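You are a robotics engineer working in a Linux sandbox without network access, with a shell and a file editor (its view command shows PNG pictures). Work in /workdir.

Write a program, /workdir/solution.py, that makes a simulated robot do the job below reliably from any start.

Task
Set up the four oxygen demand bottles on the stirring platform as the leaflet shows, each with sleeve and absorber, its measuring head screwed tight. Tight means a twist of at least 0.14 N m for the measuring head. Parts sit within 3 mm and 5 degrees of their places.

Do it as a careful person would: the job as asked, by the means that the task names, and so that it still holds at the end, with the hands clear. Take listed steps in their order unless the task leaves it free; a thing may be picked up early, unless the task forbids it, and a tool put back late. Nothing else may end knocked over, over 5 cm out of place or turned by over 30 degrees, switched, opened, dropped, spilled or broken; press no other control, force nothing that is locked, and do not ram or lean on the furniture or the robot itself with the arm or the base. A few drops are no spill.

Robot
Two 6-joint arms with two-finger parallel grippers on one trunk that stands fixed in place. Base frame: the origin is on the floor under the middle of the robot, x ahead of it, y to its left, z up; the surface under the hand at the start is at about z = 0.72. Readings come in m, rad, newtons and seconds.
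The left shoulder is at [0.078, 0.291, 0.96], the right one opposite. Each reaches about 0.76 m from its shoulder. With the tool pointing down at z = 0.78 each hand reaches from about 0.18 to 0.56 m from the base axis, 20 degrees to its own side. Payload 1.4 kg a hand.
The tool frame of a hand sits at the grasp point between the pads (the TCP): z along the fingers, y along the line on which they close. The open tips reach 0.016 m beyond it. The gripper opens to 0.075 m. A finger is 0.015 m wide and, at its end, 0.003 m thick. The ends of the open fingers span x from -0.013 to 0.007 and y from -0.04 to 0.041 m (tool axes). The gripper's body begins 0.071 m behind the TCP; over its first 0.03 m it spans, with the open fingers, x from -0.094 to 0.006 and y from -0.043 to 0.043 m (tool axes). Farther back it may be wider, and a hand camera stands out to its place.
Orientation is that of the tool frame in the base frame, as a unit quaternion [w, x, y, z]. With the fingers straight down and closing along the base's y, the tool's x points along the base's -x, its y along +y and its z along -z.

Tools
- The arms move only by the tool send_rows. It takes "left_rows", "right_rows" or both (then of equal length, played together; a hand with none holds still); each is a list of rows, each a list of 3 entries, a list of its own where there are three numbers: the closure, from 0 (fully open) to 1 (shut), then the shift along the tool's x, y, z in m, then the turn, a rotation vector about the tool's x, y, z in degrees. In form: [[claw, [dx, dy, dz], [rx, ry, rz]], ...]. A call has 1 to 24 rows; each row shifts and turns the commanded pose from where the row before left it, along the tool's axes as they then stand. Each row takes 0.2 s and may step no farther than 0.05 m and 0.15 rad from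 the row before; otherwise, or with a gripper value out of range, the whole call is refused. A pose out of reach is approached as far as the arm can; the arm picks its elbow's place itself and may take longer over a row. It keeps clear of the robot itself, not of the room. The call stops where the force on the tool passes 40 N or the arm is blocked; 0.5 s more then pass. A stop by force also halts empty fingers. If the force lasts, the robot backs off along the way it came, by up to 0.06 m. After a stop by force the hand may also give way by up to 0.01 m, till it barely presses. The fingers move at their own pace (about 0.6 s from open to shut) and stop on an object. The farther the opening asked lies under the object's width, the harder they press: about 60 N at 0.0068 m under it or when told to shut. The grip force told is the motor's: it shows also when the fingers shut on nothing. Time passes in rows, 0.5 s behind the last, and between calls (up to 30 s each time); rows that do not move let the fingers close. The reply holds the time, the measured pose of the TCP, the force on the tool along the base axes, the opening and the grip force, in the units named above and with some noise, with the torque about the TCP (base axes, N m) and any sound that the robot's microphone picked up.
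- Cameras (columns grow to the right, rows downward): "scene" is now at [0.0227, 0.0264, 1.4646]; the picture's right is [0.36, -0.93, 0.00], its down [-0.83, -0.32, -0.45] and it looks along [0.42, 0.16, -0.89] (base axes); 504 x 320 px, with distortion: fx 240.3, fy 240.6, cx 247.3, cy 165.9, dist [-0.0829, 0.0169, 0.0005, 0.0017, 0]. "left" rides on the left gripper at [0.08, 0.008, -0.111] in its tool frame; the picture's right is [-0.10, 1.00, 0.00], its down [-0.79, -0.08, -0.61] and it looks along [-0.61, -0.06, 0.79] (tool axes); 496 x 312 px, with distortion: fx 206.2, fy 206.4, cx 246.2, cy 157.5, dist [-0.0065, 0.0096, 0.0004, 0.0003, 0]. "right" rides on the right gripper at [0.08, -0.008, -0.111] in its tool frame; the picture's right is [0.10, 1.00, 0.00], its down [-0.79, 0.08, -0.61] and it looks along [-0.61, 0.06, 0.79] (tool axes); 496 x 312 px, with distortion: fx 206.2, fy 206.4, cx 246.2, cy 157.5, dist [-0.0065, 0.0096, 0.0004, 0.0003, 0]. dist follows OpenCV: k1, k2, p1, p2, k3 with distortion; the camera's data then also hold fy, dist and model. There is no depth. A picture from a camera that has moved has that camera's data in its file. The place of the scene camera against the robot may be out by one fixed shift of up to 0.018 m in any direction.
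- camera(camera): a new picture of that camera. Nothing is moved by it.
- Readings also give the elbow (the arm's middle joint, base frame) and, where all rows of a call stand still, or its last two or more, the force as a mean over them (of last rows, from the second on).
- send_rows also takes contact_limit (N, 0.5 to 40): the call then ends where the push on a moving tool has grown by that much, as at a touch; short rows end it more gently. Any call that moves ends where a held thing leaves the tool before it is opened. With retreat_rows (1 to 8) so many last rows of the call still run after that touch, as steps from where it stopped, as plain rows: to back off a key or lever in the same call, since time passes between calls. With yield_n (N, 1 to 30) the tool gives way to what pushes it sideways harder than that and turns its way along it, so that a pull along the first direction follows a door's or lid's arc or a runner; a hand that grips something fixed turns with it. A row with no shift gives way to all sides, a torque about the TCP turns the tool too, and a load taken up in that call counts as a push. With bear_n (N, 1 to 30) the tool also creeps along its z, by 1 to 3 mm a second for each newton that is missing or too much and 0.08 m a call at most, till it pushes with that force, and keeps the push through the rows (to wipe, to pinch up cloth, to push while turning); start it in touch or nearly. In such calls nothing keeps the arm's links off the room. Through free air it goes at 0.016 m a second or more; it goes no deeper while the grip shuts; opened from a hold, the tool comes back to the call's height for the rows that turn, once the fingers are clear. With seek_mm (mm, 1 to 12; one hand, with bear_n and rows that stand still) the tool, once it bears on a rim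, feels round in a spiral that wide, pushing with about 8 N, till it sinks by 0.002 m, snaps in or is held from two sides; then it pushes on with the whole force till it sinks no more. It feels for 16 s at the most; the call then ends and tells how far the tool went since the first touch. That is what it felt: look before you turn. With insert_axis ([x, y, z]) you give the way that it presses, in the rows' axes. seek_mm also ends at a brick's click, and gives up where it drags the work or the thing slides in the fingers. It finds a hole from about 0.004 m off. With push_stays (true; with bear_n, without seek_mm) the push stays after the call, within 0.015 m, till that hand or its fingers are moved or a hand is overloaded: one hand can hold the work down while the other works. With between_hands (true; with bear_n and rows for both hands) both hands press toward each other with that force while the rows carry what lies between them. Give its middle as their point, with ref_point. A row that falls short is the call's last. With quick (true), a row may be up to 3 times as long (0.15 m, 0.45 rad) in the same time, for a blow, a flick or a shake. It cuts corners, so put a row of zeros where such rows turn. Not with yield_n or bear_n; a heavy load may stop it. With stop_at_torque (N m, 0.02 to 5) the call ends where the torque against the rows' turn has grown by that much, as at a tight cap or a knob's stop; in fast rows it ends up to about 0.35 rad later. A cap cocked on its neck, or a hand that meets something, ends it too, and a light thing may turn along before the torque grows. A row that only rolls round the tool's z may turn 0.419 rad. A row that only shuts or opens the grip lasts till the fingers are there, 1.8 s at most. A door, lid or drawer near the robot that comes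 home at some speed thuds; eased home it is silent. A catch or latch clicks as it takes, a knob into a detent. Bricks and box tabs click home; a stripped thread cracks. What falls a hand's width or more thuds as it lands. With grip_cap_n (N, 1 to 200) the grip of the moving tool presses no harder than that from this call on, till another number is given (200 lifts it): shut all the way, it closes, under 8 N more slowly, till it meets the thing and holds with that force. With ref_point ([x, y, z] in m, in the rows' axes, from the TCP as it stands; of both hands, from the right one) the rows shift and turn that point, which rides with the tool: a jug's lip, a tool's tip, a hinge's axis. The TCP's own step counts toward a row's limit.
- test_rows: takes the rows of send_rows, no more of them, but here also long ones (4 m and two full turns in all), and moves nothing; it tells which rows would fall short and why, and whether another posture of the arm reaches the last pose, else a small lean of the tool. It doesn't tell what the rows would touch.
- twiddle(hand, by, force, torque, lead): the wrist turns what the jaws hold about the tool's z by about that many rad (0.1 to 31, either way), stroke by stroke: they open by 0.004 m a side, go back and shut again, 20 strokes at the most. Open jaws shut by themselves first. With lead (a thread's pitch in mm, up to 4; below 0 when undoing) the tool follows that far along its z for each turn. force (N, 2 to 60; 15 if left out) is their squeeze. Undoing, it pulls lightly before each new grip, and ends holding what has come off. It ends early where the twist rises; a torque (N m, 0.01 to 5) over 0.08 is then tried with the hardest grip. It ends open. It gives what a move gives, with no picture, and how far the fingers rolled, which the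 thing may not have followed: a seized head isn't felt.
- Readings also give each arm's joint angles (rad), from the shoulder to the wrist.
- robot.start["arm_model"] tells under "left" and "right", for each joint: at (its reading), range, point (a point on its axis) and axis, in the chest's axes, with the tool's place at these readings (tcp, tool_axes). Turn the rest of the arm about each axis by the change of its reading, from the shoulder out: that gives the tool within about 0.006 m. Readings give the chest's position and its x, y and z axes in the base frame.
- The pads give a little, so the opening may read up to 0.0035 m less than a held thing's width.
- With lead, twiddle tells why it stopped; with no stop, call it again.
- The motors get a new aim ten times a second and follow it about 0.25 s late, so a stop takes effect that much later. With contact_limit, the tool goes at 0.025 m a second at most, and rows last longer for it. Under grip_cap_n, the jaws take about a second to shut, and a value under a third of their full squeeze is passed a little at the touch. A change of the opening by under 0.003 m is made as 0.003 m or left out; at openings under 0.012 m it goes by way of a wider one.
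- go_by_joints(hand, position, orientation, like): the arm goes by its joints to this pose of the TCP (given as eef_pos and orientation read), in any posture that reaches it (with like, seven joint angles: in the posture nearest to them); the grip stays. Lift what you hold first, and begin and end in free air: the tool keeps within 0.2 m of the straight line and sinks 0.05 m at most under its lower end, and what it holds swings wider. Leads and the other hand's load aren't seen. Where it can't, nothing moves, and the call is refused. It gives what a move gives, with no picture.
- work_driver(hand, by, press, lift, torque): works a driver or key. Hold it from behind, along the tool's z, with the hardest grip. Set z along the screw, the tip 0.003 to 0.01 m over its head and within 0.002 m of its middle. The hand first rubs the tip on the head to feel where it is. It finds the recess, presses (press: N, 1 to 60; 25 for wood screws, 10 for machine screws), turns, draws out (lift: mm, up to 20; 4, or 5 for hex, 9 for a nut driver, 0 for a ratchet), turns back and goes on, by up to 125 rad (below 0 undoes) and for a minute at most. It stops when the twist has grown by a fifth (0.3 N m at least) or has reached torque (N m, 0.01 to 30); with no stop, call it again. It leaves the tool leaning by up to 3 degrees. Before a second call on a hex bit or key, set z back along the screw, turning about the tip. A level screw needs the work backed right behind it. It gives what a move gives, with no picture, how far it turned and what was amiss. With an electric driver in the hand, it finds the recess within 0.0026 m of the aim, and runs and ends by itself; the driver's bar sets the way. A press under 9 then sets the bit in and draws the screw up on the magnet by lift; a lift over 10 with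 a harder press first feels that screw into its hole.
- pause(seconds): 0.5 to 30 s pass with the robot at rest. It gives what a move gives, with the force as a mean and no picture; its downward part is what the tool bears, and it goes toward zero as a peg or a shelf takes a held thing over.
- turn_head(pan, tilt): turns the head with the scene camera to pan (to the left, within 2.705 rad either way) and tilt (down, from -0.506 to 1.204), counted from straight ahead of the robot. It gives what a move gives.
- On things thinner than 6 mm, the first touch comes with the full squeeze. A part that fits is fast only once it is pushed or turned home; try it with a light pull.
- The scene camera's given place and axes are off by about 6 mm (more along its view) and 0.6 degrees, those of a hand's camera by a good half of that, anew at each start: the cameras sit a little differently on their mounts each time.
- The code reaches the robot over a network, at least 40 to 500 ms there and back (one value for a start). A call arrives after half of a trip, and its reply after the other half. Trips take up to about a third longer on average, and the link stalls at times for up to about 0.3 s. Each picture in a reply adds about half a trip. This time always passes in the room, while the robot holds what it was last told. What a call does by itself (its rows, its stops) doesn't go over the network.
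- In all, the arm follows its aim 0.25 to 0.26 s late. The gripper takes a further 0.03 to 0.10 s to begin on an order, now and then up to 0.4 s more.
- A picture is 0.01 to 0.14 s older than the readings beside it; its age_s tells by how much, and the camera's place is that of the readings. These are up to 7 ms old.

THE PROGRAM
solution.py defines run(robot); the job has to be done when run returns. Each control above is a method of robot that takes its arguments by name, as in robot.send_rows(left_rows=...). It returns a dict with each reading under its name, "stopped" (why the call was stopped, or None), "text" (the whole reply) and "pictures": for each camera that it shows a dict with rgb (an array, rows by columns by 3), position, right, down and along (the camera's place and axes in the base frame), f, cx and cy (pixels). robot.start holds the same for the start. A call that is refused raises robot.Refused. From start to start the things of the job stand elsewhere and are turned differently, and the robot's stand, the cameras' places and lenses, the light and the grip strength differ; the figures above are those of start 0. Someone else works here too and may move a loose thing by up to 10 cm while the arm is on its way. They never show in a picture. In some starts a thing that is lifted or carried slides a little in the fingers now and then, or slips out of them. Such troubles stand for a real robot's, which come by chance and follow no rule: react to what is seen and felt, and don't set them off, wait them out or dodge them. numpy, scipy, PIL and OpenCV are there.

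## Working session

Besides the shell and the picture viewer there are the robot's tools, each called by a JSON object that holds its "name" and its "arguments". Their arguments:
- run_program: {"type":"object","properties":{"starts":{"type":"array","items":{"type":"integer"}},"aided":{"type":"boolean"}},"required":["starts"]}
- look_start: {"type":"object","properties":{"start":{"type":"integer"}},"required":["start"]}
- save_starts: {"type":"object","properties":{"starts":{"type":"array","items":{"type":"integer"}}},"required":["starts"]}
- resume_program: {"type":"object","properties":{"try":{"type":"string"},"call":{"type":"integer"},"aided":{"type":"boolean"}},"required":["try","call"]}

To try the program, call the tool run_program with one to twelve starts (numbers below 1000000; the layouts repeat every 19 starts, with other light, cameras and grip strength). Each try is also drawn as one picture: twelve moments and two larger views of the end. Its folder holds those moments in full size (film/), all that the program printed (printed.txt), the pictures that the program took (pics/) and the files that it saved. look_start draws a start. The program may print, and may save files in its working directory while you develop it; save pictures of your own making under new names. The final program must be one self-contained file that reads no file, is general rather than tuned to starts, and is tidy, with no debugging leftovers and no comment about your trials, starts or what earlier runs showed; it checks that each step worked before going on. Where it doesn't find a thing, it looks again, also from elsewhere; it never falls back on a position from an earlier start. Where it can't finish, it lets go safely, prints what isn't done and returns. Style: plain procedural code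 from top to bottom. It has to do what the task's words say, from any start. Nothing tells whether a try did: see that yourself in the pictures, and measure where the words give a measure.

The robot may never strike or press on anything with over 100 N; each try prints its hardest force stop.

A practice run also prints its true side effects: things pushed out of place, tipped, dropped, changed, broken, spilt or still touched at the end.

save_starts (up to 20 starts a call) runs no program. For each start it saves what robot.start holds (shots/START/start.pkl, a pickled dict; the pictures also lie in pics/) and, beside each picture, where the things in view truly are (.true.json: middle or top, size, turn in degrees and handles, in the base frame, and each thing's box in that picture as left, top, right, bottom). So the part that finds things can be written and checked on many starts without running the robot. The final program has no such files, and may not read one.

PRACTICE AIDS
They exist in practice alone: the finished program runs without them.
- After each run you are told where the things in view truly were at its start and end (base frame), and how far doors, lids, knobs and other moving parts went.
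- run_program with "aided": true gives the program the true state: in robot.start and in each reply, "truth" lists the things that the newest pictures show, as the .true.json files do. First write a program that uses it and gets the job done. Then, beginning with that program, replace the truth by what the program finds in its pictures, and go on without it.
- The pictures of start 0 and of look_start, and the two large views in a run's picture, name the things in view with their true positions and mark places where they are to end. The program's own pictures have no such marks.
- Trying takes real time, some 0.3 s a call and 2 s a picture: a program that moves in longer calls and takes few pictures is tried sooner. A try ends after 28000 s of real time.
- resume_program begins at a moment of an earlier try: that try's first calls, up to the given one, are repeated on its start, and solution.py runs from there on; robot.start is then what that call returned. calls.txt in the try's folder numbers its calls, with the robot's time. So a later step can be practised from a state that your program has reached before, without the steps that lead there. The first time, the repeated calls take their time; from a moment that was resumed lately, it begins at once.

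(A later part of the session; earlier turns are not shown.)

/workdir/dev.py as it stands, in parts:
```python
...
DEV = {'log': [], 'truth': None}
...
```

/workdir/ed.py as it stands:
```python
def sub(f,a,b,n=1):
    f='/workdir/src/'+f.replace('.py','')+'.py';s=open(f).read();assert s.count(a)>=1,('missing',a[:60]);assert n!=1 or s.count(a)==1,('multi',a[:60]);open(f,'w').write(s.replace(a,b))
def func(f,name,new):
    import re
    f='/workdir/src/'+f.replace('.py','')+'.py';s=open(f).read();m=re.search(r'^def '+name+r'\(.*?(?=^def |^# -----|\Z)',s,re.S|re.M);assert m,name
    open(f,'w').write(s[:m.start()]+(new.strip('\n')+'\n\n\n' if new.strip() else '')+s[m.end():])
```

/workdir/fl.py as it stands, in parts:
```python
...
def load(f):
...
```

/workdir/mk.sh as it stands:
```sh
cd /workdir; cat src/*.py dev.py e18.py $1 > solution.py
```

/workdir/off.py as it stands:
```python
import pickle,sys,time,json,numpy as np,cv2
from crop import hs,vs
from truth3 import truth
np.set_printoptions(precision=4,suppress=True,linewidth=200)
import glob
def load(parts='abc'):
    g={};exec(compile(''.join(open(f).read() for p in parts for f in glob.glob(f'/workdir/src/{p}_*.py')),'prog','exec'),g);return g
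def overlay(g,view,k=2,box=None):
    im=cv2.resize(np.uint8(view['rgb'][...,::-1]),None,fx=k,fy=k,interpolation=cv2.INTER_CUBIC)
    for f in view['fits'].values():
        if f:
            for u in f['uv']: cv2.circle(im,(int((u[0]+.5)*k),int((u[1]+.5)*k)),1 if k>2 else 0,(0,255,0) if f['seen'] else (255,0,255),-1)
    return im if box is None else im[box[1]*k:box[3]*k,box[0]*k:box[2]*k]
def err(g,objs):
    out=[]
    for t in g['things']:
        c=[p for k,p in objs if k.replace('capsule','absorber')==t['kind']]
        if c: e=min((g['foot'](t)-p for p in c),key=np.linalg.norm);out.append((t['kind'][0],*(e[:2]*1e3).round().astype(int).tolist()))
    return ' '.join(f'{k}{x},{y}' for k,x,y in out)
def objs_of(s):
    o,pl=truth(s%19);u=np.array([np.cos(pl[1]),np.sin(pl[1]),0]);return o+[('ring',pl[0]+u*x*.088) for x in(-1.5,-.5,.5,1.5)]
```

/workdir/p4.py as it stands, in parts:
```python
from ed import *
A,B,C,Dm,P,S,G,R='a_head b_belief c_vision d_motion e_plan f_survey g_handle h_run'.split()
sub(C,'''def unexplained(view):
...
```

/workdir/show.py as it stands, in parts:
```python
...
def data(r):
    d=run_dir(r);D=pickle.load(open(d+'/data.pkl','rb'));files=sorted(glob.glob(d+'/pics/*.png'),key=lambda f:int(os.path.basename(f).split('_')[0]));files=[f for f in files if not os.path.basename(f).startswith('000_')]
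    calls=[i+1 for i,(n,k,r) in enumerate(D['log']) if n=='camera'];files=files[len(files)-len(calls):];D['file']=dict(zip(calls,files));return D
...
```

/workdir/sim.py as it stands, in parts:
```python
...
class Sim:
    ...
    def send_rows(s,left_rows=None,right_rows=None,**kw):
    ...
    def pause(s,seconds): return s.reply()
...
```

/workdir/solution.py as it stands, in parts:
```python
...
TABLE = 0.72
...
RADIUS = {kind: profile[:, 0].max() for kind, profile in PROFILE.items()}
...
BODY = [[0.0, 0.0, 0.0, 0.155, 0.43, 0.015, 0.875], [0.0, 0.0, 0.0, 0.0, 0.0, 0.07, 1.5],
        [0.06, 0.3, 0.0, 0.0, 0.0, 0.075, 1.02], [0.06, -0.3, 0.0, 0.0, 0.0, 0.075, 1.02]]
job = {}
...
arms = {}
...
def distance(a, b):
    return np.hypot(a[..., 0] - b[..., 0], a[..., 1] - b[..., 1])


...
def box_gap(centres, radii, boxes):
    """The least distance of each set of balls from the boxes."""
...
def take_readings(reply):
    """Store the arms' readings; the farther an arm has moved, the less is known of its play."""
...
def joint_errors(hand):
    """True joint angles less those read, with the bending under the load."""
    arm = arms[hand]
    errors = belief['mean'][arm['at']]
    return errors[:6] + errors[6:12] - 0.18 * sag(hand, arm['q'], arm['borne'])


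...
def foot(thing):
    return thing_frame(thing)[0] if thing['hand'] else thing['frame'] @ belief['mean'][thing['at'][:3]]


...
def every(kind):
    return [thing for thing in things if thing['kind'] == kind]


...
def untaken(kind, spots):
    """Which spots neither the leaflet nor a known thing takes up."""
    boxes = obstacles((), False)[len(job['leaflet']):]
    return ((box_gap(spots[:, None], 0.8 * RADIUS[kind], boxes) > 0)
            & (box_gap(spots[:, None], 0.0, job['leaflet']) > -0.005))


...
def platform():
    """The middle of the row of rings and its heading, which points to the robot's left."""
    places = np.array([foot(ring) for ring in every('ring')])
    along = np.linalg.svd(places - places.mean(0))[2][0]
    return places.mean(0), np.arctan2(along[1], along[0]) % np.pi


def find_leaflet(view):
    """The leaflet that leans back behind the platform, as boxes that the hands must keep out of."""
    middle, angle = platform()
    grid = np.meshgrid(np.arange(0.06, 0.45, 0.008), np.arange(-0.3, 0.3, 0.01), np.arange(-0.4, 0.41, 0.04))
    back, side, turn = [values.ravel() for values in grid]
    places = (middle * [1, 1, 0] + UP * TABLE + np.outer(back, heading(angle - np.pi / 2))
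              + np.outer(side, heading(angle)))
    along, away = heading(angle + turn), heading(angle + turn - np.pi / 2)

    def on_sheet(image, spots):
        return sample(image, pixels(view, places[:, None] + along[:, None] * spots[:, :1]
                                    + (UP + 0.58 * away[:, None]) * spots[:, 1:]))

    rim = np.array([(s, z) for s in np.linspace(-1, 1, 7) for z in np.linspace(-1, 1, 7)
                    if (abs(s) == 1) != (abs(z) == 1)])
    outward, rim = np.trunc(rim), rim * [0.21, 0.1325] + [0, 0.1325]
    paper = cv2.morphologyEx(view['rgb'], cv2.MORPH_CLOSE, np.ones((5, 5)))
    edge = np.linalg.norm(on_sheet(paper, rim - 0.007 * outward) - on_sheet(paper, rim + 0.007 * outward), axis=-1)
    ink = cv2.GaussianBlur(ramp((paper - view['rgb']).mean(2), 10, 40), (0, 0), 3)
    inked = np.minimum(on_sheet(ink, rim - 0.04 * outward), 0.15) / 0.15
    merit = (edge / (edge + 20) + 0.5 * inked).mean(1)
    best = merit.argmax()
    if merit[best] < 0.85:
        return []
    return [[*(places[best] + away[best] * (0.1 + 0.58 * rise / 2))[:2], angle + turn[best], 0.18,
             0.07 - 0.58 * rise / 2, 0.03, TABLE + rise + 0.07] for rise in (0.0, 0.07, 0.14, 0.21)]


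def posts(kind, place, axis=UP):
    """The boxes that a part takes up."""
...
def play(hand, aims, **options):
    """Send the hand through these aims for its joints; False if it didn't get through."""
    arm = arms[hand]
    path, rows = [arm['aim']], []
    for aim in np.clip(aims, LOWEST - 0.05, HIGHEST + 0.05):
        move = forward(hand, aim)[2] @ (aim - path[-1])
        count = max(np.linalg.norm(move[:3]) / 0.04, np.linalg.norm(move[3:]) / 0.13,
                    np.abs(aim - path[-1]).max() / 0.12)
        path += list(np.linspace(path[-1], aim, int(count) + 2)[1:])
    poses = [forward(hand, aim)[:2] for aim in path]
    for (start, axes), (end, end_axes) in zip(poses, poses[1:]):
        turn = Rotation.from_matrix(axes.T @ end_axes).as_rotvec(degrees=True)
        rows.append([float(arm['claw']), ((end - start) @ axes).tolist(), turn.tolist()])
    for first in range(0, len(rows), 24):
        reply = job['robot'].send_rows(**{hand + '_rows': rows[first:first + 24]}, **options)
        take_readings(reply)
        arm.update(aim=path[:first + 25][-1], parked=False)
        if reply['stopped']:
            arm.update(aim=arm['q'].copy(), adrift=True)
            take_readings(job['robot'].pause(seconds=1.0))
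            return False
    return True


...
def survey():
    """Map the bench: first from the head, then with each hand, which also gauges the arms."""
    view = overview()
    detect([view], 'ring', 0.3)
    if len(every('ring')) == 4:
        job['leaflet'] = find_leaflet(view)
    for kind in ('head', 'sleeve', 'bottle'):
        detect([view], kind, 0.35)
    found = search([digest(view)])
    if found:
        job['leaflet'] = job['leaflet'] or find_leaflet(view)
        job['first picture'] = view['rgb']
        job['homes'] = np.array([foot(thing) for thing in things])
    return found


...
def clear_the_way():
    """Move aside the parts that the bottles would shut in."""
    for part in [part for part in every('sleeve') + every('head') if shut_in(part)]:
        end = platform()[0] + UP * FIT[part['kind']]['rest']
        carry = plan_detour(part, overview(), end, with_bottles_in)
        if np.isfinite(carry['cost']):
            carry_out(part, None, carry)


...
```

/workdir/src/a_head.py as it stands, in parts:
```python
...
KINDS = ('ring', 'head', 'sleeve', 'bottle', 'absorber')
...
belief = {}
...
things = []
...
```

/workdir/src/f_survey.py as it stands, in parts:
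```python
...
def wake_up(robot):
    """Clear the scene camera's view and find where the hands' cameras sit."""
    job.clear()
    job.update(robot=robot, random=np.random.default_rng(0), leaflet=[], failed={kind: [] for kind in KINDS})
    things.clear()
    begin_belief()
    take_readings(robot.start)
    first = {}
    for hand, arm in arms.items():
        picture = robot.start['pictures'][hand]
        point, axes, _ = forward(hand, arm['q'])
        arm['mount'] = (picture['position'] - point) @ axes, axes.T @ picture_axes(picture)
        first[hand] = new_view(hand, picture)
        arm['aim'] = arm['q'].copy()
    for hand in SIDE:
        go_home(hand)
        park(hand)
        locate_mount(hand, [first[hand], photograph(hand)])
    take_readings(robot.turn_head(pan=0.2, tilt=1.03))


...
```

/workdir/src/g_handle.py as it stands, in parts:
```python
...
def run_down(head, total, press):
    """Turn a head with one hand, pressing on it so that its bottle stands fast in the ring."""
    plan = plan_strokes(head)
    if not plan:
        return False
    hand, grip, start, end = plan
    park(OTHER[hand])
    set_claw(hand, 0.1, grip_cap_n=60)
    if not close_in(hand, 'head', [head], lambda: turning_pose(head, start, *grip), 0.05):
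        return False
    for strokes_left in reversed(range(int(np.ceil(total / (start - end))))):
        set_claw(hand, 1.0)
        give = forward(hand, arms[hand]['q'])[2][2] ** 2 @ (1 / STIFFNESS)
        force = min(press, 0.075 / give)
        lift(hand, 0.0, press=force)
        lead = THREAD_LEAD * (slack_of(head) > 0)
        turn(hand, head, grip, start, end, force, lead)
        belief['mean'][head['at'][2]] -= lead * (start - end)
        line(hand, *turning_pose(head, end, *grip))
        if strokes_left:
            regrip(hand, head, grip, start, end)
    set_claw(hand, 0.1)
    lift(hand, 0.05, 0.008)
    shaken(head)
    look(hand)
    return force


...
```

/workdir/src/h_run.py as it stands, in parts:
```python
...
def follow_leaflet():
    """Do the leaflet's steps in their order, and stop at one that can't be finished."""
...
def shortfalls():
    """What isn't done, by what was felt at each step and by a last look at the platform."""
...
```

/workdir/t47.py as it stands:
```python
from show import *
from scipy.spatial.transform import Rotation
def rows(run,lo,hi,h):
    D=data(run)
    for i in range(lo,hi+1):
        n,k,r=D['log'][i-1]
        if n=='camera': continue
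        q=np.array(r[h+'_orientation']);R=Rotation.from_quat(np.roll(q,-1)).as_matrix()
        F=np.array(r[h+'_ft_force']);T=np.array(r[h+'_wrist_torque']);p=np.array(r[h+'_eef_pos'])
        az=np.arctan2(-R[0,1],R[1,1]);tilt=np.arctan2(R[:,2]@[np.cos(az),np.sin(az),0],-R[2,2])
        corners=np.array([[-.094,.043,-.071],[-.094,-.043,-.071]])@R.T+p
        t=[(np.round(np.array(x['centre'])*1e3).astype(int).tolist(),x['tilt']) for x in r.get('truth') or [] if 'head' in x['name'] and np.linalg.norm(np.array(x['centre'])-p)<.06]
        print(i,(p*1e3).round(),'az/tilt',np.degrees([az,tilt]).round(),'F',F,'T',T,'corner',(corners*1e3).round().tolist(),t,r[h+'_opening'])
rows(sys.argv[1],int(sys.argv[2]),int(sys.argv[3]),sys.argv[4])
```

View /workdir/start0/pics/000_right.png

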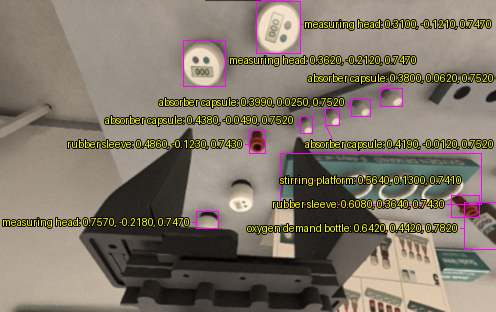

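```bash
cd /workdir; cat >> t47.py <<'EOF'
D=data(sys.argv[1])
for n,k,r in D['log'][:40]:
    if r.get('truth') and len([x for x in r['truth'] if 'capsule' in x['name']])==4:
        print([np.round(x['centre'],3).tolist() for x in r['truth'] if 'capsule' in x['name'] or 'platform' in x['name']]);break
EOF
python3 t47.py 039_start1995 699 700 right;python3 t47.py 039_start1996 695 696 right; python3 t47.py 039_start2004 827 828 right; python3 t47.py 039_start1996 1100 1106 right;  python3 t47.py 039_start1996 1376 1383 right; grep -n "CARRY\|take" runs/039_start1996/dev.txt | tail -12 | cut -c1-130
```

```text
699 [ 280. -213.  877.] az/tilt [71. 47.] F [ 0.1 -0.4  0.8] T [-0.02  0.03 -0.04] corner [[244.0, -187.0, 995.0], [325.0, -215.0, 994.0]] [] 0.075
700 [ 280. -213.  877.] az/tilt [71. 47.] F [ 0.  -0.5  0.7] T [-0.06  0.04 -0.02] corner [[244.0, -187.0, 995.0], [325.0, -215.0, 994.0]] [] 0.075
[[0.564, 0.13, 0.741], [0.38, 0.062, 0.752], [0.399, 0.025, 0.752], [0.419, -0.012, 0.752], [0.438, -0.049, 0.752]]
695 [331. -79. 762.] az/tilt [122. -39.] F [-1.2 -1.1 15.6] T [1.66 0.62 0.21] corner [[233.0, -1.0, 757.0], [306.0, 44.0, 759.0]] [([339, -95, 762], 90)] 0.0506
696 [332. -78. 763.] az/tilt [122. -40.] F [-3.2 -2.7 18.6] T [2.06 0.67 0.26] corner [[233.0, -1.0, 756.0], [306.0, 45.0, 758.0]] [([340, -95, 763], 91)] 0.0506
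[[0.452, 0.237, 0.741], [0.324, 0.146, 0.752], [0.324, 0.104, 0.752], [0.323, 0.062, 0.752], [0.323, 0.02, 0.752]]
827 [ 397. -164.  758.] az/tilt [ 96. -39.] F [-3.3 -1.5 15.8] T [ 1.68 -0.24  0.22] corner [[342.0, -51.0, 754.0], [428.0, -42.0, 753.0]] [([401, -165, 765], 179)] 0.0508
828 [ 397. -164.  758.] az/tilt [ 96. -40.] F [-1.6  0.4 17.2] T [ 2.01 -0.27  0.31] corner [[342.0, -51.0, 754.0], [428.0, -42.0, 753.0]] [([401, -165, 766], 178)] 0.0508
[[0.62, 0.016, 0.741], [0.468, 0.015, 0.752], [0.446, -0.021, 0.752], [0.424, -0.056, 0.752], [0.401, -0.092, 0.752]]
1100 [457. 289. 927.] az/tilt [55. 73.] F [-4.7 -6.  -1.2] T [ 0.01 -0.03  0.01] corner [[396.0, 281.0, 1036.0], [467.0, 231.0, 1038.0]] [([457, 280, 903], 0)] 0.0503
1101 [455. 290. 927.] az/tilt [55. 73.] F [ 2.4  3.5 -1.2] T [ 0.02 -0.04  0.  ] corner [[395.0, 282.0, 1037.0], [465.0, 232.0, 1038.0]] [([457, 280, 903], 0)] 0.0503
1104 [455. 291. 925.] az/tilt [55. 74.] F [-1.5 -1.8  0.1] T [-0.04 -0.02 -0.01] corner [[394.0, 282.0, 1034.0], [464.0, 233.0, 1035.0]] [([458, 282, 902], 0)] 0.0503
1105 [455. 293. 925.] az/tilt [55. 76.] F [-0.4  0.1  1. ] T [-0.1   0.06  0.01] corner [[393.0, 281.0, 1033.0], [463.0, 232.0, 1035.0]] [([459, 284, 903], 2)] 0.0503
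1106 [456. 293. 926.] az/tilt [55. 76.] F [-1.3 -1.1  2.3] T [-0.12  0.1  -0.01] corner [[393.0, 280.0, 1033.0], [464.0, 231.0, 1034.0]] [([459, 284, 903], 3)] 0.0503
[[0.452, 0.237, 0.741], [0.324, 0.146, 0.752], [0.324, 0.104, 0.752], [0.323, 0.062, 0.752], [0.323, 0.02, 0.752]]
1376 [446. 203. 921.] az/tilt [52. 50.] F [4.3 4.4 0.1] T [-0.06  0.04  0.01] corner [[413.0, 236.0, 1037.0], [481.0, 183.0, 1040.0]] [([448, 193, 902], 0)] 0.051
1377 [445. 203. 924.] az/tilt [52. 50.] F [-4.7 -6.9 -3.5] T [-0.04 -0.03  0.05] corner [[412.0, 237.0, 1041.0], [480.0, 184.0, 1043.0]] [([447, 193, 905], 0)] 0.051
1378 [446. 203. 925.] az/tilt [52. 50.] F [ 0.8  0.4 -0.9] T [-0.01  0.02 -0.03] corner [[413.0, 236.0, 1041.0], [481.0, 183.0, 1044.0]] [([448, 193, 906], 0)] 0.051
1381 [449. 205. 923.] az/tilt [52. 51.] F [3.7 5.3 1.3] T [-0.02  0.    0.05] corner [[414.0, 236.0, 1039.0], [482.0, 183.0, 1042.0]] [([450, 196, 904], 2)] 0.051
1382 [450. 207. 924.] az/tilt [52. 53.] F [-0.8 -2.2  0.5] T [ 0.01  0.   -0.02] corner [[414.0, 236.0, 1041.0], [481.0, 182.0, 1043.0]] [([452, 198, 905], 3)] 0.051
1383 [452. 209. 924.] az/tilt [52. 54.] F [1.9 3.4 3.2] T [-0.07  0.07 -0.05] corner [[414.0, 235.0, 1041.0], [481.0, 182.0, 1043.0]] [([453, 200, 906], 4)] 0.051
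[[0.452, 0.237, 0.741], [0.324, 0.146, 0.752], [0.324, 0.104, 0.752], [0.323, 0.062, 0.752], [0.323, 0.02, 0.752]]
298:#621 CARRY h5 [ 0.3204 -0.0939  0.7202] None right [52. 78. 34.] 5.7
302:#634 take True h5 open 0.0506 56.4
321:#707 CARRY h5 [ 0.3394 -0.1167  0.7467] None right [-128.   25.   70.] 3.2
325:#712 take False h5 open 0.0746 0.1
330:#716 CARRY h5 [ 0.3393 -0.1163  0.7467] None right [140.  33. 102.] 4.6
334:#721 take False h5 open 0.0746 0.0
395:#808 CARRY h4 [ 0.4565 -0.0281  0.7196] b15 left [ 28. -40.  19.] 0.2
399:#819 take True h4 open 0.0511 57.3
513:#1069 CARRY h20 [ 0.3477 -0.1288  0.7456] b14 right [72. 39. 57.] 2.4
517:#1078 take True h20 open 0.0503 56.5
640:#1340 CARRY h7 [ 0.5847 -0.0179  0.7193] b12 right [48. 28. 53.] 0.3
644:#1351 take True h7 open 0.051 56.8
```

```bash
cd /workdir; cat > t48.py <<'EOF'
from show import *
D=data('039_start1996')
caps=np.array([[0.324, 0.146, 0.752], [0.324, 0.104, 0.752], [0.323, 0.062, 0.752], [0.323, 0.02, 0.752]])
mid=caps.mean(0)
out=[]
for i,(n,k,r) in enumerate(D['log']):
    if n=='camera' and k['camera']!='scene':
        p=r['pictures'][k['camera']];d=mid-np.array(p['position']);z=d@p['along']
        if z>0 and abs(d@p['right']/z)<.4 and -.6<d@p['down']/z<.1 and np.linalg.norm(d)<.3: out.append((i+1,round(np.linalg.norm(d),2)))
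print(out)
EOF
python3 t48.py
```

```text
[(398, np.float64(0.17)), (404, np.float64(0.14)), (441, np.float64(0.12)), (652, np.float64(0.29)), (664, np.float64(0.29)), (676, np.float64(0.29)), (688, np.float64(0.29)), (693, np.float64(0.29)), (701, np.float64(0.29))]
```

```bash
cd /workdir; N=1 K=1.5 C=2 python3 show.py 039_start1996 398 652 693 701
```

```text
(no output)
```

View /workdir/v/x.png

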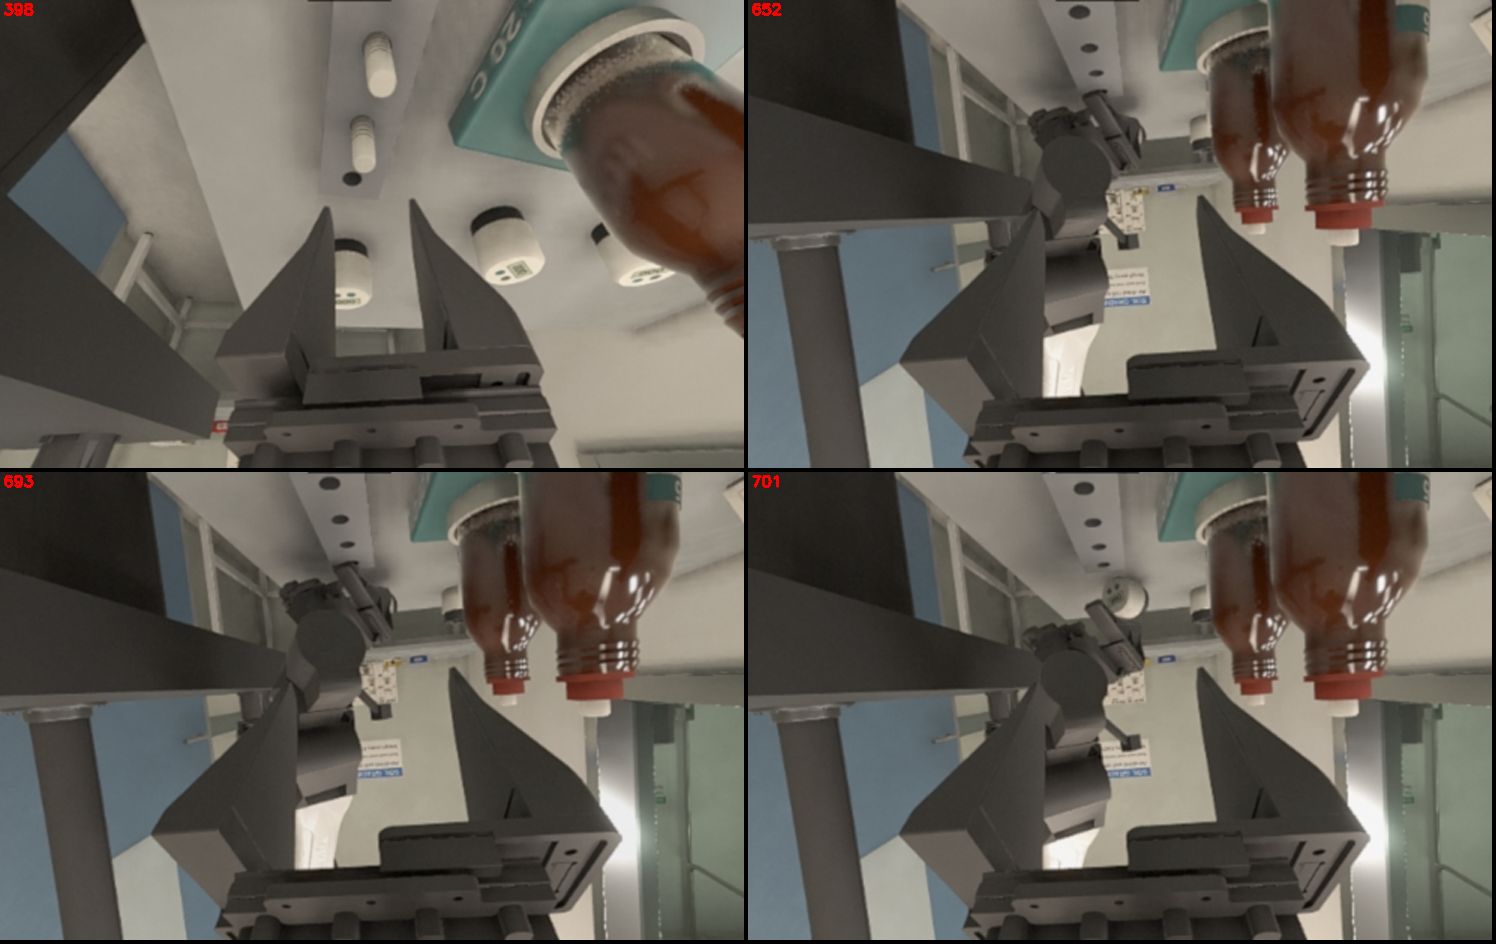

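```bash
cd /workdir; cat > p6.py <<'EOF'
from ed import *
func('c_vision','platform','''def row_of(kind):
    """The middle of a row of things and its heading, which points to the robot's left."""
    places = np.array([foot(thing) for thing in every(kind)])
    along = np.linalg.svd(places - places.mean(0))[2][0]
    return places.mean(0), np.arctan2(along[1], along[0]) % np.pi


def stand_of(kind, half_length, half_width):
    """A list of the box, if it is known, in which a row of four things stands."""
    if len(every(kind)) < 4:
        return []
    middle, angle = row_of(kind)
    return [[middle[0], middle[1], angle, half_length, half_width, 0.0, TABLE + 0.028]]
''')
sub('c_vision','middle, angle = platform()\n    grid',"middle, angle = row_of('ring')\n    grid")
func('c_vision','obstacles','''def occupied(clear_at=()):
    """Boxes for the platform and for the things that rest somewhere, but for those at some places."""
    boxes = stand_of('ring', 0.185, 0.055)
    for thing in things:
        if not thing['hand'] and all(distance(foot(thing), place) > 0.02 for place in clear_at):
            boxes += posts(thing['kind'], foot(thing), thing['frame'][:, 2])
    return boxes


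def obstacles(clear_at=()):
    return BODY + job['leaflet'] + job['rack'] + occupied(clear_at)
''')
sub('c_vision',"""    boxes = obstacles((), False)[len(job['leaflet']):]
    return ((box_gap(spots[:, None], 0.8 * RADIUS[kind], boxes) > 0)""","""    return ((box_gap(spots[:, None], 0.8 * RADIUS[kind], occupied()) > 0)""")
sub('f_survey',"job.update(robot=robot, random=np.random.default_rng(0), leaflet=[], failed={kind: [] for kind in KINDS})","job.update(robot=robot, random=np.random.default_rng(0), leaflet=[], rack=[],\n               failed={kind: [] for kind in KINDS})")
sub('f_survey',"        job['first picture'] = view['rgb']","        job['rack'] = stand_of('absorber', 0.087, 0.023)\n        job['first picture'] = view['rgb']")
sub('h_run',"platform()[0]","row_of('ring')[0]")
sub('d_motion',"""        reply = job['robot'].send_rows(**{hand + '_rows': rows[first:first + 24]}, **options)
        take_readings(reply)""","""        try:
            reply = robot.send_rows(**{hand + '_rows': rows[first:first + 24]}, **options)
        except robot.Refused:
            return False
        take_readings(reply)""")
sub('d_motion',"""    arm = arms[hand]
    path, rows = [arm['aim']], []""","""    robot, arm = job['robot'], arms[hand]
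    path, rows = [arm['aim']], []""")
sub('d_motion',"take_readings(job['robot'].pause(seconds=1.0))","take_readings(robot.pause(seconds=1.0))")
EOF
python3 p6.py; grep -n "platform()\|obstacles((), \|with_robot" src/*.py *.py | grep -v solution.py | head; awk -F'[# ]' '$2>=1395 && $2<=1445' runs/039_start2004/dev.txt | cut -c1-220
```

```text
p1.py:207:            boxes = obstacles((), False)[len(job['leaflet']):]
p3.py:79:        end = platform()[0] + UP * FIT[part['kind']]['rest']
p6.py:16:sub('c_vision','middle, angle = platform()\n    grid',"middle, angle = row_of('ring')\n    grid")
p6.py:29:sub('c_vision',"""    boxes = obstacles((), False)[len(job['leaflet']):]
p6.py:33:sub('h_run',"platform()[0]","row_of('ring')[0]")
t41.py:4:print(platform(), [ (t['kind'][0],bool(t['on'])) for t in things if t['kind']!='ring'][:16])
#1399 look right ok h0 h2
#1401 look right ok h0 h2 b8 b9
#1402 close_in True right h2 [-0.5, -0.3, 0.3]
#1405 turn r 9 9.7 T 0.1 -0.03 Fz 8.1
#1409 look right ok h0 h2 b8 b9
#1411 regrip None slack 7.6 TRUE 0.866 yaw 3.0 160.0 tilt 0 0
#1414 >> ['stopped in row 17 (right hand): the arm was blocked; the commanded pose is now the measured one']
#1415 turn r 9 9.8 T -0.03 0.03 Fz 1.0
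#1424 look right ok h0 h2 s6 b8 b9
#1428 regrip None slack 7.0 TRUE 0.866 yaw 300.0 160.0 tilt 0 0
#1431 >> ['stopped in row 17 (right hand): the arm was blocked; the commanded pose is now the measured one']
#1432 turn r 9 9.6 T 0.03 -0.04 Fz 0.4
#1436 look right ok h0 h2 b8 b9
#1437 regrip None slack 6.5 TRUE 0.865 yaw 237.0 159.0 tilt 0 0
#1440 turn r 9 9.6 T 0.05 0.0 Fz 8.1
#1444 look right ok h0 h2 s6 b8 b9
```

```bash
cd /workdir; awk -F'[# ]' '$2>=1385 && $2<=1398' runs/039_start2004/dev.txt | cut -c1-220; cat > t49.py <<'EOF'
from show import *
D=data(sys.argv[1]);h=sys.argv[4]
for i in range(int(sys.argv[2]),int(sys.argv[3])+1):
    n,k,r=D['log'][i-1]
    if n!='camera': print(i,n[:5],round(r['time_s'],1),np.round(np.array(r[h+'_eef_pos'])*1e3).astype(int).tolist(),np.delete(r[h+'_joint angles'],2),r[h+'_opening'],r[h+'_ft_force'],r[h+'_wrist_torque'],(r['stopped'] or '')[:30])
EOF
python3 t49.py 039_start2004 1402 1441 right; python3 -c "
from show import *
print(data('039_start2004')['log'][1413][2]['text'])"
```

```text
#1386 look right ok h0 h2* s6 b8 b9 s15 a16
#1387 look left ok h0 h2* s6 b7 b8 b9 b10 r11 r12 r13 r14 s15 a16
#1387 line_up True h2 err [-0.8, 0.4, -1.1] in hand [0.5, -0.4, -39.5] [-0.2  0.6] open 0.0508 TRUE [-3.0, 0.0] dz 0.1 tilt 0
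#1388 lower True [0.5, 0.2, 1.8]
#1389 lower True [0.7, 0.8, 3.6]
#1389 let_go 0.0508 55.8
#1393 look right ok h0 h2 b8
#1394 look left ok h0 h2 s6 b7 b8 b9 b10 r11 r12 r13 r14 a16
#1394 seated True h2 [1.1, 0.7, 0.0] [0. 0.] TRUE 0.867 0
#1394 strokes ('right', array([70., 73.,  9.]))
1402 send_ 2666.1 [621, 58, 913] [ 0.403  1.059  0.942  0.056  0.749 -0.424] 0.0678 [-0.7, -1.3, 1.3] [0.02, 0.03, 0.0] 
1403 send_ 2667.7 [621, 58, 911] [ 0.403  1.063  0.942  0.054  0.747 -0.422] 0.051 [-6.6, -2.7, 0.7] [0.01, 0.0, -0.04] 
1404 send_ 2668.8 [620, 58, 908] [ 0.403  1.066  0.942  0.058  0.75  -0.422] 0.051 [-1.3, 0.4, 7.2] [0.01, 0.1, -0.07] 
1405 send_ 2672.8 [621, 60, 905] [ 0.668  0.932  1.237 -0.222  2.009  0.15 ] 0.051 [-3.4, -2.7, 8.1] [-0.04, -0.1, 0.1] 
1406 send_ 2674.1 [621, 61, 908] [ 0.67   0.93   1.234 -0.225  2.014  0.148] 0.051 [-6.0, -4.8, 0.9] [0.0, -0.05, 0.01] 
1407 send_ 2675.2 [621, 60, 907] [ 0.67   0.93   1.236 -0.22   2.014  0.15 ] 0.064 [-1.5, -1.8, 1.6] [0.04, -0.07, -0.01] 
1408 send_ 2679.3 [620, 61, 910] [ 0.407  1.068  0.937  0.047  0.745 -0.419] 0.064 [-7.5, -3.1, 0.7] [0.0, -0.07, -0.04] 
1410 send_ 2680.7 [620, 60, 914] [ 0.405  1.068  0.92   0.073  0.738 -0.424] 0.064 [1.5, 1.6, -1.1] [0.0, 0.02, 0.02] 
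1411 send_ 2681.8 [621, 59, 912] [ 0.403  1.068  0.925  0.066  0.742 -0.422] 0.064 [3.6, 1.5, 0.5] [-0.01, 0.03, 0.01] 
1412 send_ 2683.3 [621, 59, 912] [ 0.401  1.068  0.927  0.065  0.74  -0.422] 0.051 [-2.6, -0.2, 0.7] [0.0, -0.02, -0.03] 
1413 send_ 2684.4 [621, 58, 909] [ 0.401  1.072  0.927  0.068  0.744 -0.424] 0.051 [1.6, 1.6, 6.4] [0.12, 0.13, -0.05] 
1414 send_ 2689.0 [622, 61, 910] [ 0.667  0.927  1.237 -0.23   2.005  0.152] 0.051 [-0.5, -0.4, -0.1] [-0.05, -0.02, 0.01] stopped in row 17 (right hand)
1415 pause 2690.7 [622, 61, 910] [ 0.667  0.927  1.237 -0.23   2.005  0.152] 0.051 [-0.6, -0.1, 1.0] [-0.03, -0.03, -0.03] 
1416 send_ 2692.1 [621, 62, 908] [ 0.67   0.93   1.234 -0.225  2.011  0.152] 0.051 [-5.8, -4.5, 0.6] [0.02, -0.15, 0.05] 
1417 send_ 2693.2 [618, 59, 898] [ 0.672  0.935  1.243 -0.208  2.016  0.152] 0.064 [-1.1, -1.8, 2.0] [0.08, 0.02, 0.03] 
1418 send_ 2697.3 [618, 59, 905] [ 0.405  1.068  0.948  0.052  0.742 -0.424] 0.064 [-9.4, -3.2, 0.2] [0.02, -0.04, -0.07] 
1419 send_ 2698.3 [620, 60, 907] [ 0.405  1.079  0.922  0.068  0.742 -0.422] 0.064 [-2.6, -0.8, 1.0] [-0.02, 0.01, -0.01] 
1420 send_ 2699.4 [618, 60, 903] [ 0.405  1.077  0.934  0.065  0.742 -0.422] 0.064 [8.4, 3.7, -1.6] [-0.03, 0.02, -0.03] 
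1421 send_ 2700.5 [619, 59, 902] [ 0.405  1.073  0.949  0.044  0.742 -0.424] 0.064 [0.8, 0.1, -0.6] [0.03, 0.01, -0.04] 
1422 send_ 2701.6 [618, 59, 904] [ 0.405  1.07   0.949  0.051  0.742 -0.424] 0.064 [0.1, 0.3, -0.9] [-0.03, -0.08, -0.03] 
1423 send_ 2702.6 [620, 62, 910] [ 0.407  1.068  0.935  0.051  0.742 -0.422] 0.064 [-4.0, -1.7, -1.9] [0.01, -0.11, 0.0] 
1425 send_ 2704.3 [618, 62, 911] [ 0.408  1.063  0.939  0.059  0.745 -0.422] 0.064 [10.8, 5.1, -1.5] [0.04, -0.11, 0.05] 
1426 send_ 2705.4 [617, 60, 910] [ 0.408  1.059  0.944  0.068  0.752 -0.422] 0.064 [10.5, 4.1, -1.7] [-0.03, 0.03, 0.05] 
1427 send_ 2706.5 [619, 60, 911] [ 0.408  1.059  0.939  0.07   0.757 -0.422] 0.064 [-7.2, -3.0, -0.7] [-0.03, -0.06, 0.01] 
1428 send_ 2707.6 [620, 60, 913] [ 0.407  1.059  0.939  0.058  0.75  -0.421] 0.064 [5.3, 2.0, 0.4] [-0.04, 0.05, -0.06] 
1429 send_ 2709.2 [619, 61, 913] [ 0.408  1.056  0.942  0.056  0.752 -0.422] 0.051 [1.2, 0.3, -0.4] [0.02, -0.09, 0.04] 
1430 send_ 2710.4 [620, 59, 909] [ 0.407  1.061  0.942  0.063  0.757 -0.422] 0.051 [-5.2, -1.7, 6.0] [0.01, -0.06, -0.03] 
1431 send_ 2715.0 [621, 61, 910] [ 0.67   0.922  1.248 -0.239  2.014  0.148] 0.051 [-0.3, -0.2, 1.3] [-0.1, -0.02, 0.05] stopped in row 17 (right hand)
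1432 pause 2716.7 [621, 61, 910] [ 0.67   0.922  1.246 -0.239  2.014  0.148] 0.051 [-2.0, -0.3, 0.4] [0.01, -0.07, 0.03] 
1433 send_ 2718.3 [621, 61, 910] [ 0.672  0.929  1.22  -0.201  2.019  0.154] 0.051 [3.4, 1.9, 2.0] [-0.09, 0.06, 0.06] 
1434 send_ 2719.3 [618, 60, 904] [ 0.674  0.934  1.22  -0.18   2.019  0.154] 0.064 [-2.7, -1.6, 0.5] [-0.03, -0.02, -0.01] 
1435 send_ 2723.4 [618, 60, 911] [ 0.408  1.054  0.962  0.035  0.749 -0.417] 0.064 [-8.2, -1.9, 0.5] [0.05, -0.01, -0.04] 
1437 send_ 2724.8 [619, 60, 910] [ 0.405  1.066  0.934  0.068  0.744 -0.429] 0.064 [-11.6, -4.2, -0.7] [0.03, -0.03, -0.09] 
1438 send_ 2726.4 [619, 60, 910] [ 0.405  1.068  0.932  0.068  0.745 -0.428] 0.0506 [-1.1, -0.1, 1.2] [-0.01, 0.08, -0.1] 
1439 send_ 2727.5 [619, 60, 906] [ 0.407  1.072  0.932  0.072  0.747 -0.429] 0.0504 [-2.2, -0.7, 7.7] [0.06, 0.14, -0.04] 
1440 send_ 2731.6 [620, 61, 903] [ 0.668  0.934  1.243 -0.225  2.011  0.157] 0.0506 [-3.0, -3.1, 8.1] [-0.05, 0.07, 0.05] 
1441 send_ 2732.7 [621, 61, 907] [ 0.67   0.929  1.244 -0.237  2.018  0.154] 0.0506 [5.6, 2.8, 2.1] [0.0, 0.14, 0.1] 
time_s: 2689.0
left_eef_pos: [0.1076, 0.5267, 1.0277]
left_orientation: [0.058, -0.65, 0.757, 0.046]
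left_ft_force: [0.5, 0.1, 0.6]
left_wrist_torque: [0.03, -0.01, 0.0]
left_opening: 0.075
left_grasp_force: 0.1
left_joint angles: [-1.374, -0.105, 0.0, 1.719, 1.379, 1.571, 0.045]
left_elbow: [0.059, 0.2929, 1.2231]
right_eef_pos: [0.6222, 0.0612, 0.9098]
right_orientation: [0.579, -0.086, 0.808, 0.058]
right_ft_force: [-0.5, -0.4, -0.1]
right_wrist_torque: [-0.05, -0.02, 0.01]
right_opening: 0.051
right_grasp_force: 56.0
right_joint angles: [0.667, 0.927, 0.0, 1.237, -0.23, 2.005, 0.152]
right_elbow: [0.242, -0.157, 1.1189]
right joints allow a turn about the tool's z of: [1.92, -2.094]
chest position: [-0.0001, -0.0002, 0.9599]
chest axes: [[1.0, 0.0, 0.0], [0.0, 1.0, 0.0], [0.0, 0.0, 1.0]]
head pan, tilt: [0.199, 1.028]
stops so far: 1
stopped in row 17 (right hand): the arm was blocked; the commanded pose is now the measured one
```

```bash
cd /workdir; python3 - <<'EOF'
from ed import *
sub('g_handle',"force = min(press, 0.075 / give)","force = min(press, 0.065 / give)")
EOF
cat > res.py <<'EOF'


def restore(robot, run, call):
    S = pickle.loads(pickle.load(open('/workdir/runs/%s/data.pkl' % run, 'rb'))['marks'][call])
    belief.update(S['belief']); arms.update(S['arms']); things[:] = S['things']; job.update(S['job'], robot=robot)
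    job['overview'] = S['overview']
    for arm in arms.values():
        arm.setdefault('adrift', False)
    if 'rack' not in job:
        p = job['homes'][np.abs(job['homes'][:, 2] - 0.727) < 0.003]
        a = np.linalg.svd(p - p.mean(0))[2][0]
        job['rack'] = [[*p.mean(0)[:2], np.arctan2(a[1], a[0]), 0.087, 0.023, 0.0, TABLE + 0.028]]
    DEV['n'] = max(int(t['tag'][1:]) for t in things)
    take_readings(robot.start)
EOF
cat > mkres.sh <<'EOF'
# mkres.sh RUN CALL: resume build
cd /workdir; cat res.py > e23.py; cat >> e23.py <<EOT


def dev_main(robot):
    restore(robot, '$1', $2)
    DEV['most'] = ${3:-6}
    follow_leaflet()
    print(shortfalls())
EOT
sh mk.sh e23.py
EOF
sh mk.sh; timeout 500 python3 sim.py 3 | tail -5; sh mkres.sh 039_start1995 740; ls runs | tail -5
```

```text
== 3
Not done: the head at [0.52 0.18] is not known to be tight; the head at [0.52 0.18] is no longer seen on its bottle; the head at [ 0.52 -0.08] is not known to be tight; the head at [ 0.52 -0.08] is no longer seen on its bottle; the head at [0.52 0.01] is not known to be tight; the head at [0.52 0.09] is not known to be tight; the head at [0.52 0.09] is no longer seen on its bottle
calls 914 cpu 63
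4 4 4 0 {'thing': (0.013, 860), 'body': (0.027, 199), 'table': (0.023, 510), 'arm': (0.016, 857)} 1166
038_start2021
039_start1995
039_start1996
039_start1999
039_start2004
```

{"name": "resume_program", "arguments": {"try": "039_start1995", "call": 740, "aided": true}}

```text
start 1995: the program ran to its end; ended at 2776 s after 894 calls; force stops 0; side effects: none; picture: runs/040_start1995/film.png
truly, at the start (base frame, m): stirring platform middle [0.564, 0.13, 0.741], turned -86.0 degrees; oxygen demand bottle middle [0.642, 0.442, 0.782], turned 9.0 degrees; rubber sleeve middle [0.463, 0.381, 0.743], turned -30.0 degrees; absorber capsule middle [0.38, 0.062, 0.752], turned -62.0 degrees; oxygen demand bottle middle [0.633, 0.61, 0.782], turned 112.0 degrees; rubber sleeve middle [0.517, 0.396, 0.743], turned -96.0 degrees; absorber capsule middle [0.399, 0.025, 0.752], turned -62.0 degrees; oxygen demand bottle middle [0.502, 0.515, 0.782], turned -10.0 degrees; rubber sleeve middle [0.608, 0.364, 0.743], turned -72.0 degrees; absorber capsule middle [0.419, -0.012, 0.752], turned -62.0 degrees; oxygen demand bottle middle [0.364, 0.433, 0.782], turned 98.0 degrees; rubber sleeve middle [0.486, -0.123, 0.743], turned 152.0 degrees; absorber capsule middle [0.438, -0.049, 0.752], turned -62.0 degrees; measuring head middle [0.31, -0.121, 0.747], turned 170.0 degrees; measuring head middle [0.362, -0.212, 0.747], turned -86.0 degrees; measuring head middle [0.757, -0.218, 0.747], turned 129.0 degrees
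truly, at the end (base frame, m): stirring platform middle [0.564, 0.129, 0.741], turned -86.0 degrees; oxygen demand bottle middle [0.574, -0.002, 0.81], turned -117.0 degrees; oxygen demand bottle middle [0.555, 0.26, 0.81], turned -37.0 degrees; oxygen demand bottle middle [0.56, 0.173, 0.81], turned 148.0 degrees; oxygen demand bottle middle [0.567, 0.084, 0.81], turned -40.0 degrees; measuring head middle [0.56, 0.173, 0.886], turned -29.0 degrees; measuring head middle [0.555, 0.26, 0.886], turned -97.0 degrees; measuring head middle [0.567, 0.084, 0.886], turned 115.0 degrees; measuring head middle [0.574, -0.002, 0.886], turned 158.0 degrees
search ['head'] 12; []
calls 894 cpu 77
```

```bash
cd /workdir; grep -v " look \| turn \|regrip" runs/040_start1995/dev.txt | cut -c1-170 | head -50; sh mkres.sh 039_start2004 908
```

```text
#9 inspect False h6
#30 fit head 1.0 [ 0.45  -0.242  0.747] [0. 0. 1.]
#37 fit head 1.01 [ 0.45  -0.242  0.747] [0. 0. 1.]
#37 fit head 0.17 [0.17  0.03  0.746] [ 1.  0. -0.]
#37 fit head 1.08 [ 0.328 -0.129  0.747] [ 0.  0. -1.]
#46 fit head 1.11 [ 0.328 -0.129  0.747] [ 0.  0. -1.]
#46 CARRY h20 [ 0.4497 -0.2421  0.72  ] b14 left [ 48. -70.  -3.] 0.6
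#62 close_in True left h20 [-0.4, 0.3, -1.4]
#64 take True h20 open 0.0503 59.7
#74 line_up True h20 err [-0.7, -1.8, 2.0] in hand [-0.4, -0.1, -37.0] [-0.2 -0.2] open 0.0503 TRUE [-1.0, -1.0] dz -0.4 tilt 1
#85 line_up True h20 err [0.4, 0.5, 0.2] in hand [-0.3, -0.2, -37.0] [-0.4 -0.2] open 0.0503 TRUE [0.0, 1.0] dz -0.6 tilt 0
#86 lower True [-0.8, 1.6, 0.3]
#87 lower True [-0.6, 0.7, 3.2]
#87 let_go 0.0503 59.5
#92 seated True h20 [-0.4, -0.2, 0.0] [0. 0.] TRUE 0.867 0
#92 strokes ('left', array([ 30.,  52., -60.]))
#109 close_in True left h20 [-0.2, -0.2, -1.6]
#188 tightening ('right', 0.005, array([ 85.,  73.,  49., -52.,  82.]))
#195 close_in True left b14 [-0.4, -0.5, -3.0]
#214 close_in True right [] [0.2, -0.3, -0.5]
#233 inspect True h20
#233 SCREWED True h20 1.2
#235 CARRY h21 [ 0.327  -0.1306  0.7741] None right [-128.   80.   32.] 4.6
#248 close_in True right h21 [0.2, -0.4, -1.0]
#250 take True h21 open 0.051 59.0
#259 line_up True h21 err [-0.0, -0.2, -0.5] in hand [0.2, -0.0, -27.5] [ 0.  -1.4] open 0.051 TRUE  dz -40.4 tilt 90
#262 lower True [6.1, -2.0, 3.3]
#262 let_go 0.051 59.9
#267 CARRY h21 [ 0.3541 -0.1784  0.7462] b15 right [72. 22. 68.] 1.4
#270 HOME left
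#278 close_in True right h21 [0.8, -0.1, -0.6]
#280 take True h21 open 0.0505 59.8
#296 line_up True h21 err [-0.1, 0.7, -0.7] in hand [-1.2, 0.0, -39.0] [-0.3  0.3] open 0.0505 TRUE [-2.0, 1.0] dz -0.5 tilt 0
#315 line_up True h21 err [-0.3, 0.2, 1.0] in hand [-1.2, 0.0, -39.1] [-0.3  0.4] open 0.0505 TRUE [-2.0, 0.0] dz -0.2 tilt 0
#317 lower True [0.0, 0.9, -0.0]
#318 lower True [-0.1, 1.1, 3.3]
#318 let_go 0.0505 59.9
#323 seated True h21 [1.7, 0.1, 0.0] [0. 0.] TRUE 0.867 0
#323 strokes ('left', array([ 30.,  43., -77.]))
#326 HOME right
#337 close_in True left h21 [0.3, -0.2, 1.3]
#437 tightening ('left', 0.005, array([ 25., -21., -45.,   4.,  82.]))
#440 HOME left
#455 close_in True right b15 [-0.7, -0.3, -2.3]
#468 close_in True left [] [0.3, -0.3, -0.6]
#487 inspect True h21
#487 SCREWED True h21 1.0
#487 CARRY h5 [ 0.759  -0.2093  0.7194] b12 right [56.  7. 54.] 2.4
#508 close_in True right h5 [0.5, -0.5, -0.3]
#510 take True h5 open 0.051 59.5
```

{"name": "resume_program", "arguments": {"try": "039_start2004", "call": 908, "aided": true}}

```text
start 2004: the program ran to its end; ended at 3452 s after 1149 calls; force stops 0; side effects: none; picture: runs/041_start2004/film.png
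truly, at the start (base frame, m): stirring platform middle [0.62, 0.016, 0.741], turned -90.0 degrees; oxygen demand bottle middle [0.598, 0.288, 0.782], turned 90.0 degrees; rubber sleeve middle [0.612, 0.511, 0.743], turned 19.0 degrees; absorber capsule middle [0.468, 0.015, 0.752], turned -122.0 degrees; oxygen demand bottle middle [0.739, 0.485, 0.782], turned 141.0 degrees; rubber sleeve middle [0.36, 0.322, 0.743], turned -94.0 degrees; absorber capsule middle [0.446, -0.021, 0.752], turned -122.0 degrees; oxygen demand bottle middle [0.535, 0.438, 0.782], turned 57.0 degrees; rubber sleeve middle [0.491, 0.198, 0.743], turned -114.0 degrees; absorber capsule middle [0.424, -0.056, 0.752], turned -122.0 degrees; oxygen demand bottle middle [0.403, 0.455, 0.782], turned -128.0 degrees; rubber sleeve middle [0.347, 0.105, 0.743], turned -17.0 degrees; absorber capsule middle [0.401, -0.092, 0.752], turned -122.0 degrees; measuring head middle [0.753, -0.347, 0.747], turned -35.0 degrees; measuring head middle [0.396, -0.164, 0.747], turned 170.0 degrees; measuring head middle [0.632, -0.316, 0.747], turned -176.0 degrees
truly, at the end (base frame, m): stirring platform middle [0.62, 0.016, 0.741], turned -90.0 degrees; oxygen demand bottle middle [0.62, -0.028, 0.81], turned -40.0 degrees; oxygen demand bottle middle [0.621, -0.117, 0.81], turned 8.0 degrees; oxygen demand bottle middle [0.619, 0.147, 0.81], turned -85.0 degrees; oxygen demand bottle middle [0.619, 0.059, 0.81], turned 100.0 degrees; measuring head middle [0.621, -0.117, 0.886], turned -35.0 degrees; measuring head middle [0.619, 0.147, 0.886], turned 106.0 degrees; measuring head middle [0.62, -0.028, 0.886], turned 142.0 degrees; measuring head middle [0.619, 0.059, 0.886], turned -34.0 degrees
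recover h0 841; []
calls 1149 cpu 82
```

```bash
cd /workdir; grep -v " look \| turn \|regrip" runs/041_start2004/dev.txt | cut -c1-170 | awk -F'[# ]' '$2>=790 && $2<=930'; grep -c ">>" runs/041_start2004/dev.txt; awk -F'[# ]' '$2>=822 && $2<=843' runs/041_start2004/dev.txt | grep " look "
```

```text
#792 close_in True left b7 [0.5, 0.1, -1.4]
#803 close_in True right [] [-0.1, 0.5, 1.1]
#823 inspect True h2
#823 SCREWED True h2 1.3
#823 CARRY h0 [ 0.7479 -0.34    0.7196] b10 right [52. -3. 51.] 1.3
#841 close_in False right h0 [-14.1, 0.4, 29.3]
#841 take False h0 open 0.075 0.1
#841 RECOVER h0
#841 CARRY h0 [ 0.7481 -0.3401  0.7195] b10 right [ 56. -19.  51.] 2.6
#867 close_in True right h0 [-0.7, 0.3, 1.5]
#869 take True h0 open 0.0504 55.8
#887 line_up True h0 err [-0.4, -1.5, -0.1] in hand [2.1, -0.3, -39.5] [-0.1  0.1] open 0.0504 TRUE [-2.0, -2.0] dz -0.5 tilt 1
#892 line_up True h0 err [-0.3, 0.2, 0.3] in hand [2.1, -0.3, -39.6] [-0.2  0.2] open 0.0504 TRUE [-1.0, 0.0] dz 0.1 tilt 1
#893 lower True [0.8, 0.1, 2.6]
#894 lower True [-0.1, 1.7, 3.2]
#894 let_go 0.0504 55.5
#899 seated True h0 [0.8, 0.5, 0.0] [0. 0.] TRUE 0.867 0
#899 strokes ('right', array([60., 75.,  3.]))
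#917 close_in True right h0 [0.0, -0.2, -0.5]
0
#823 look right ok h2 s4 b7 b8 B9! b10 r11 r12 r13 a17 h20 h21
#828 look right ok h0
```

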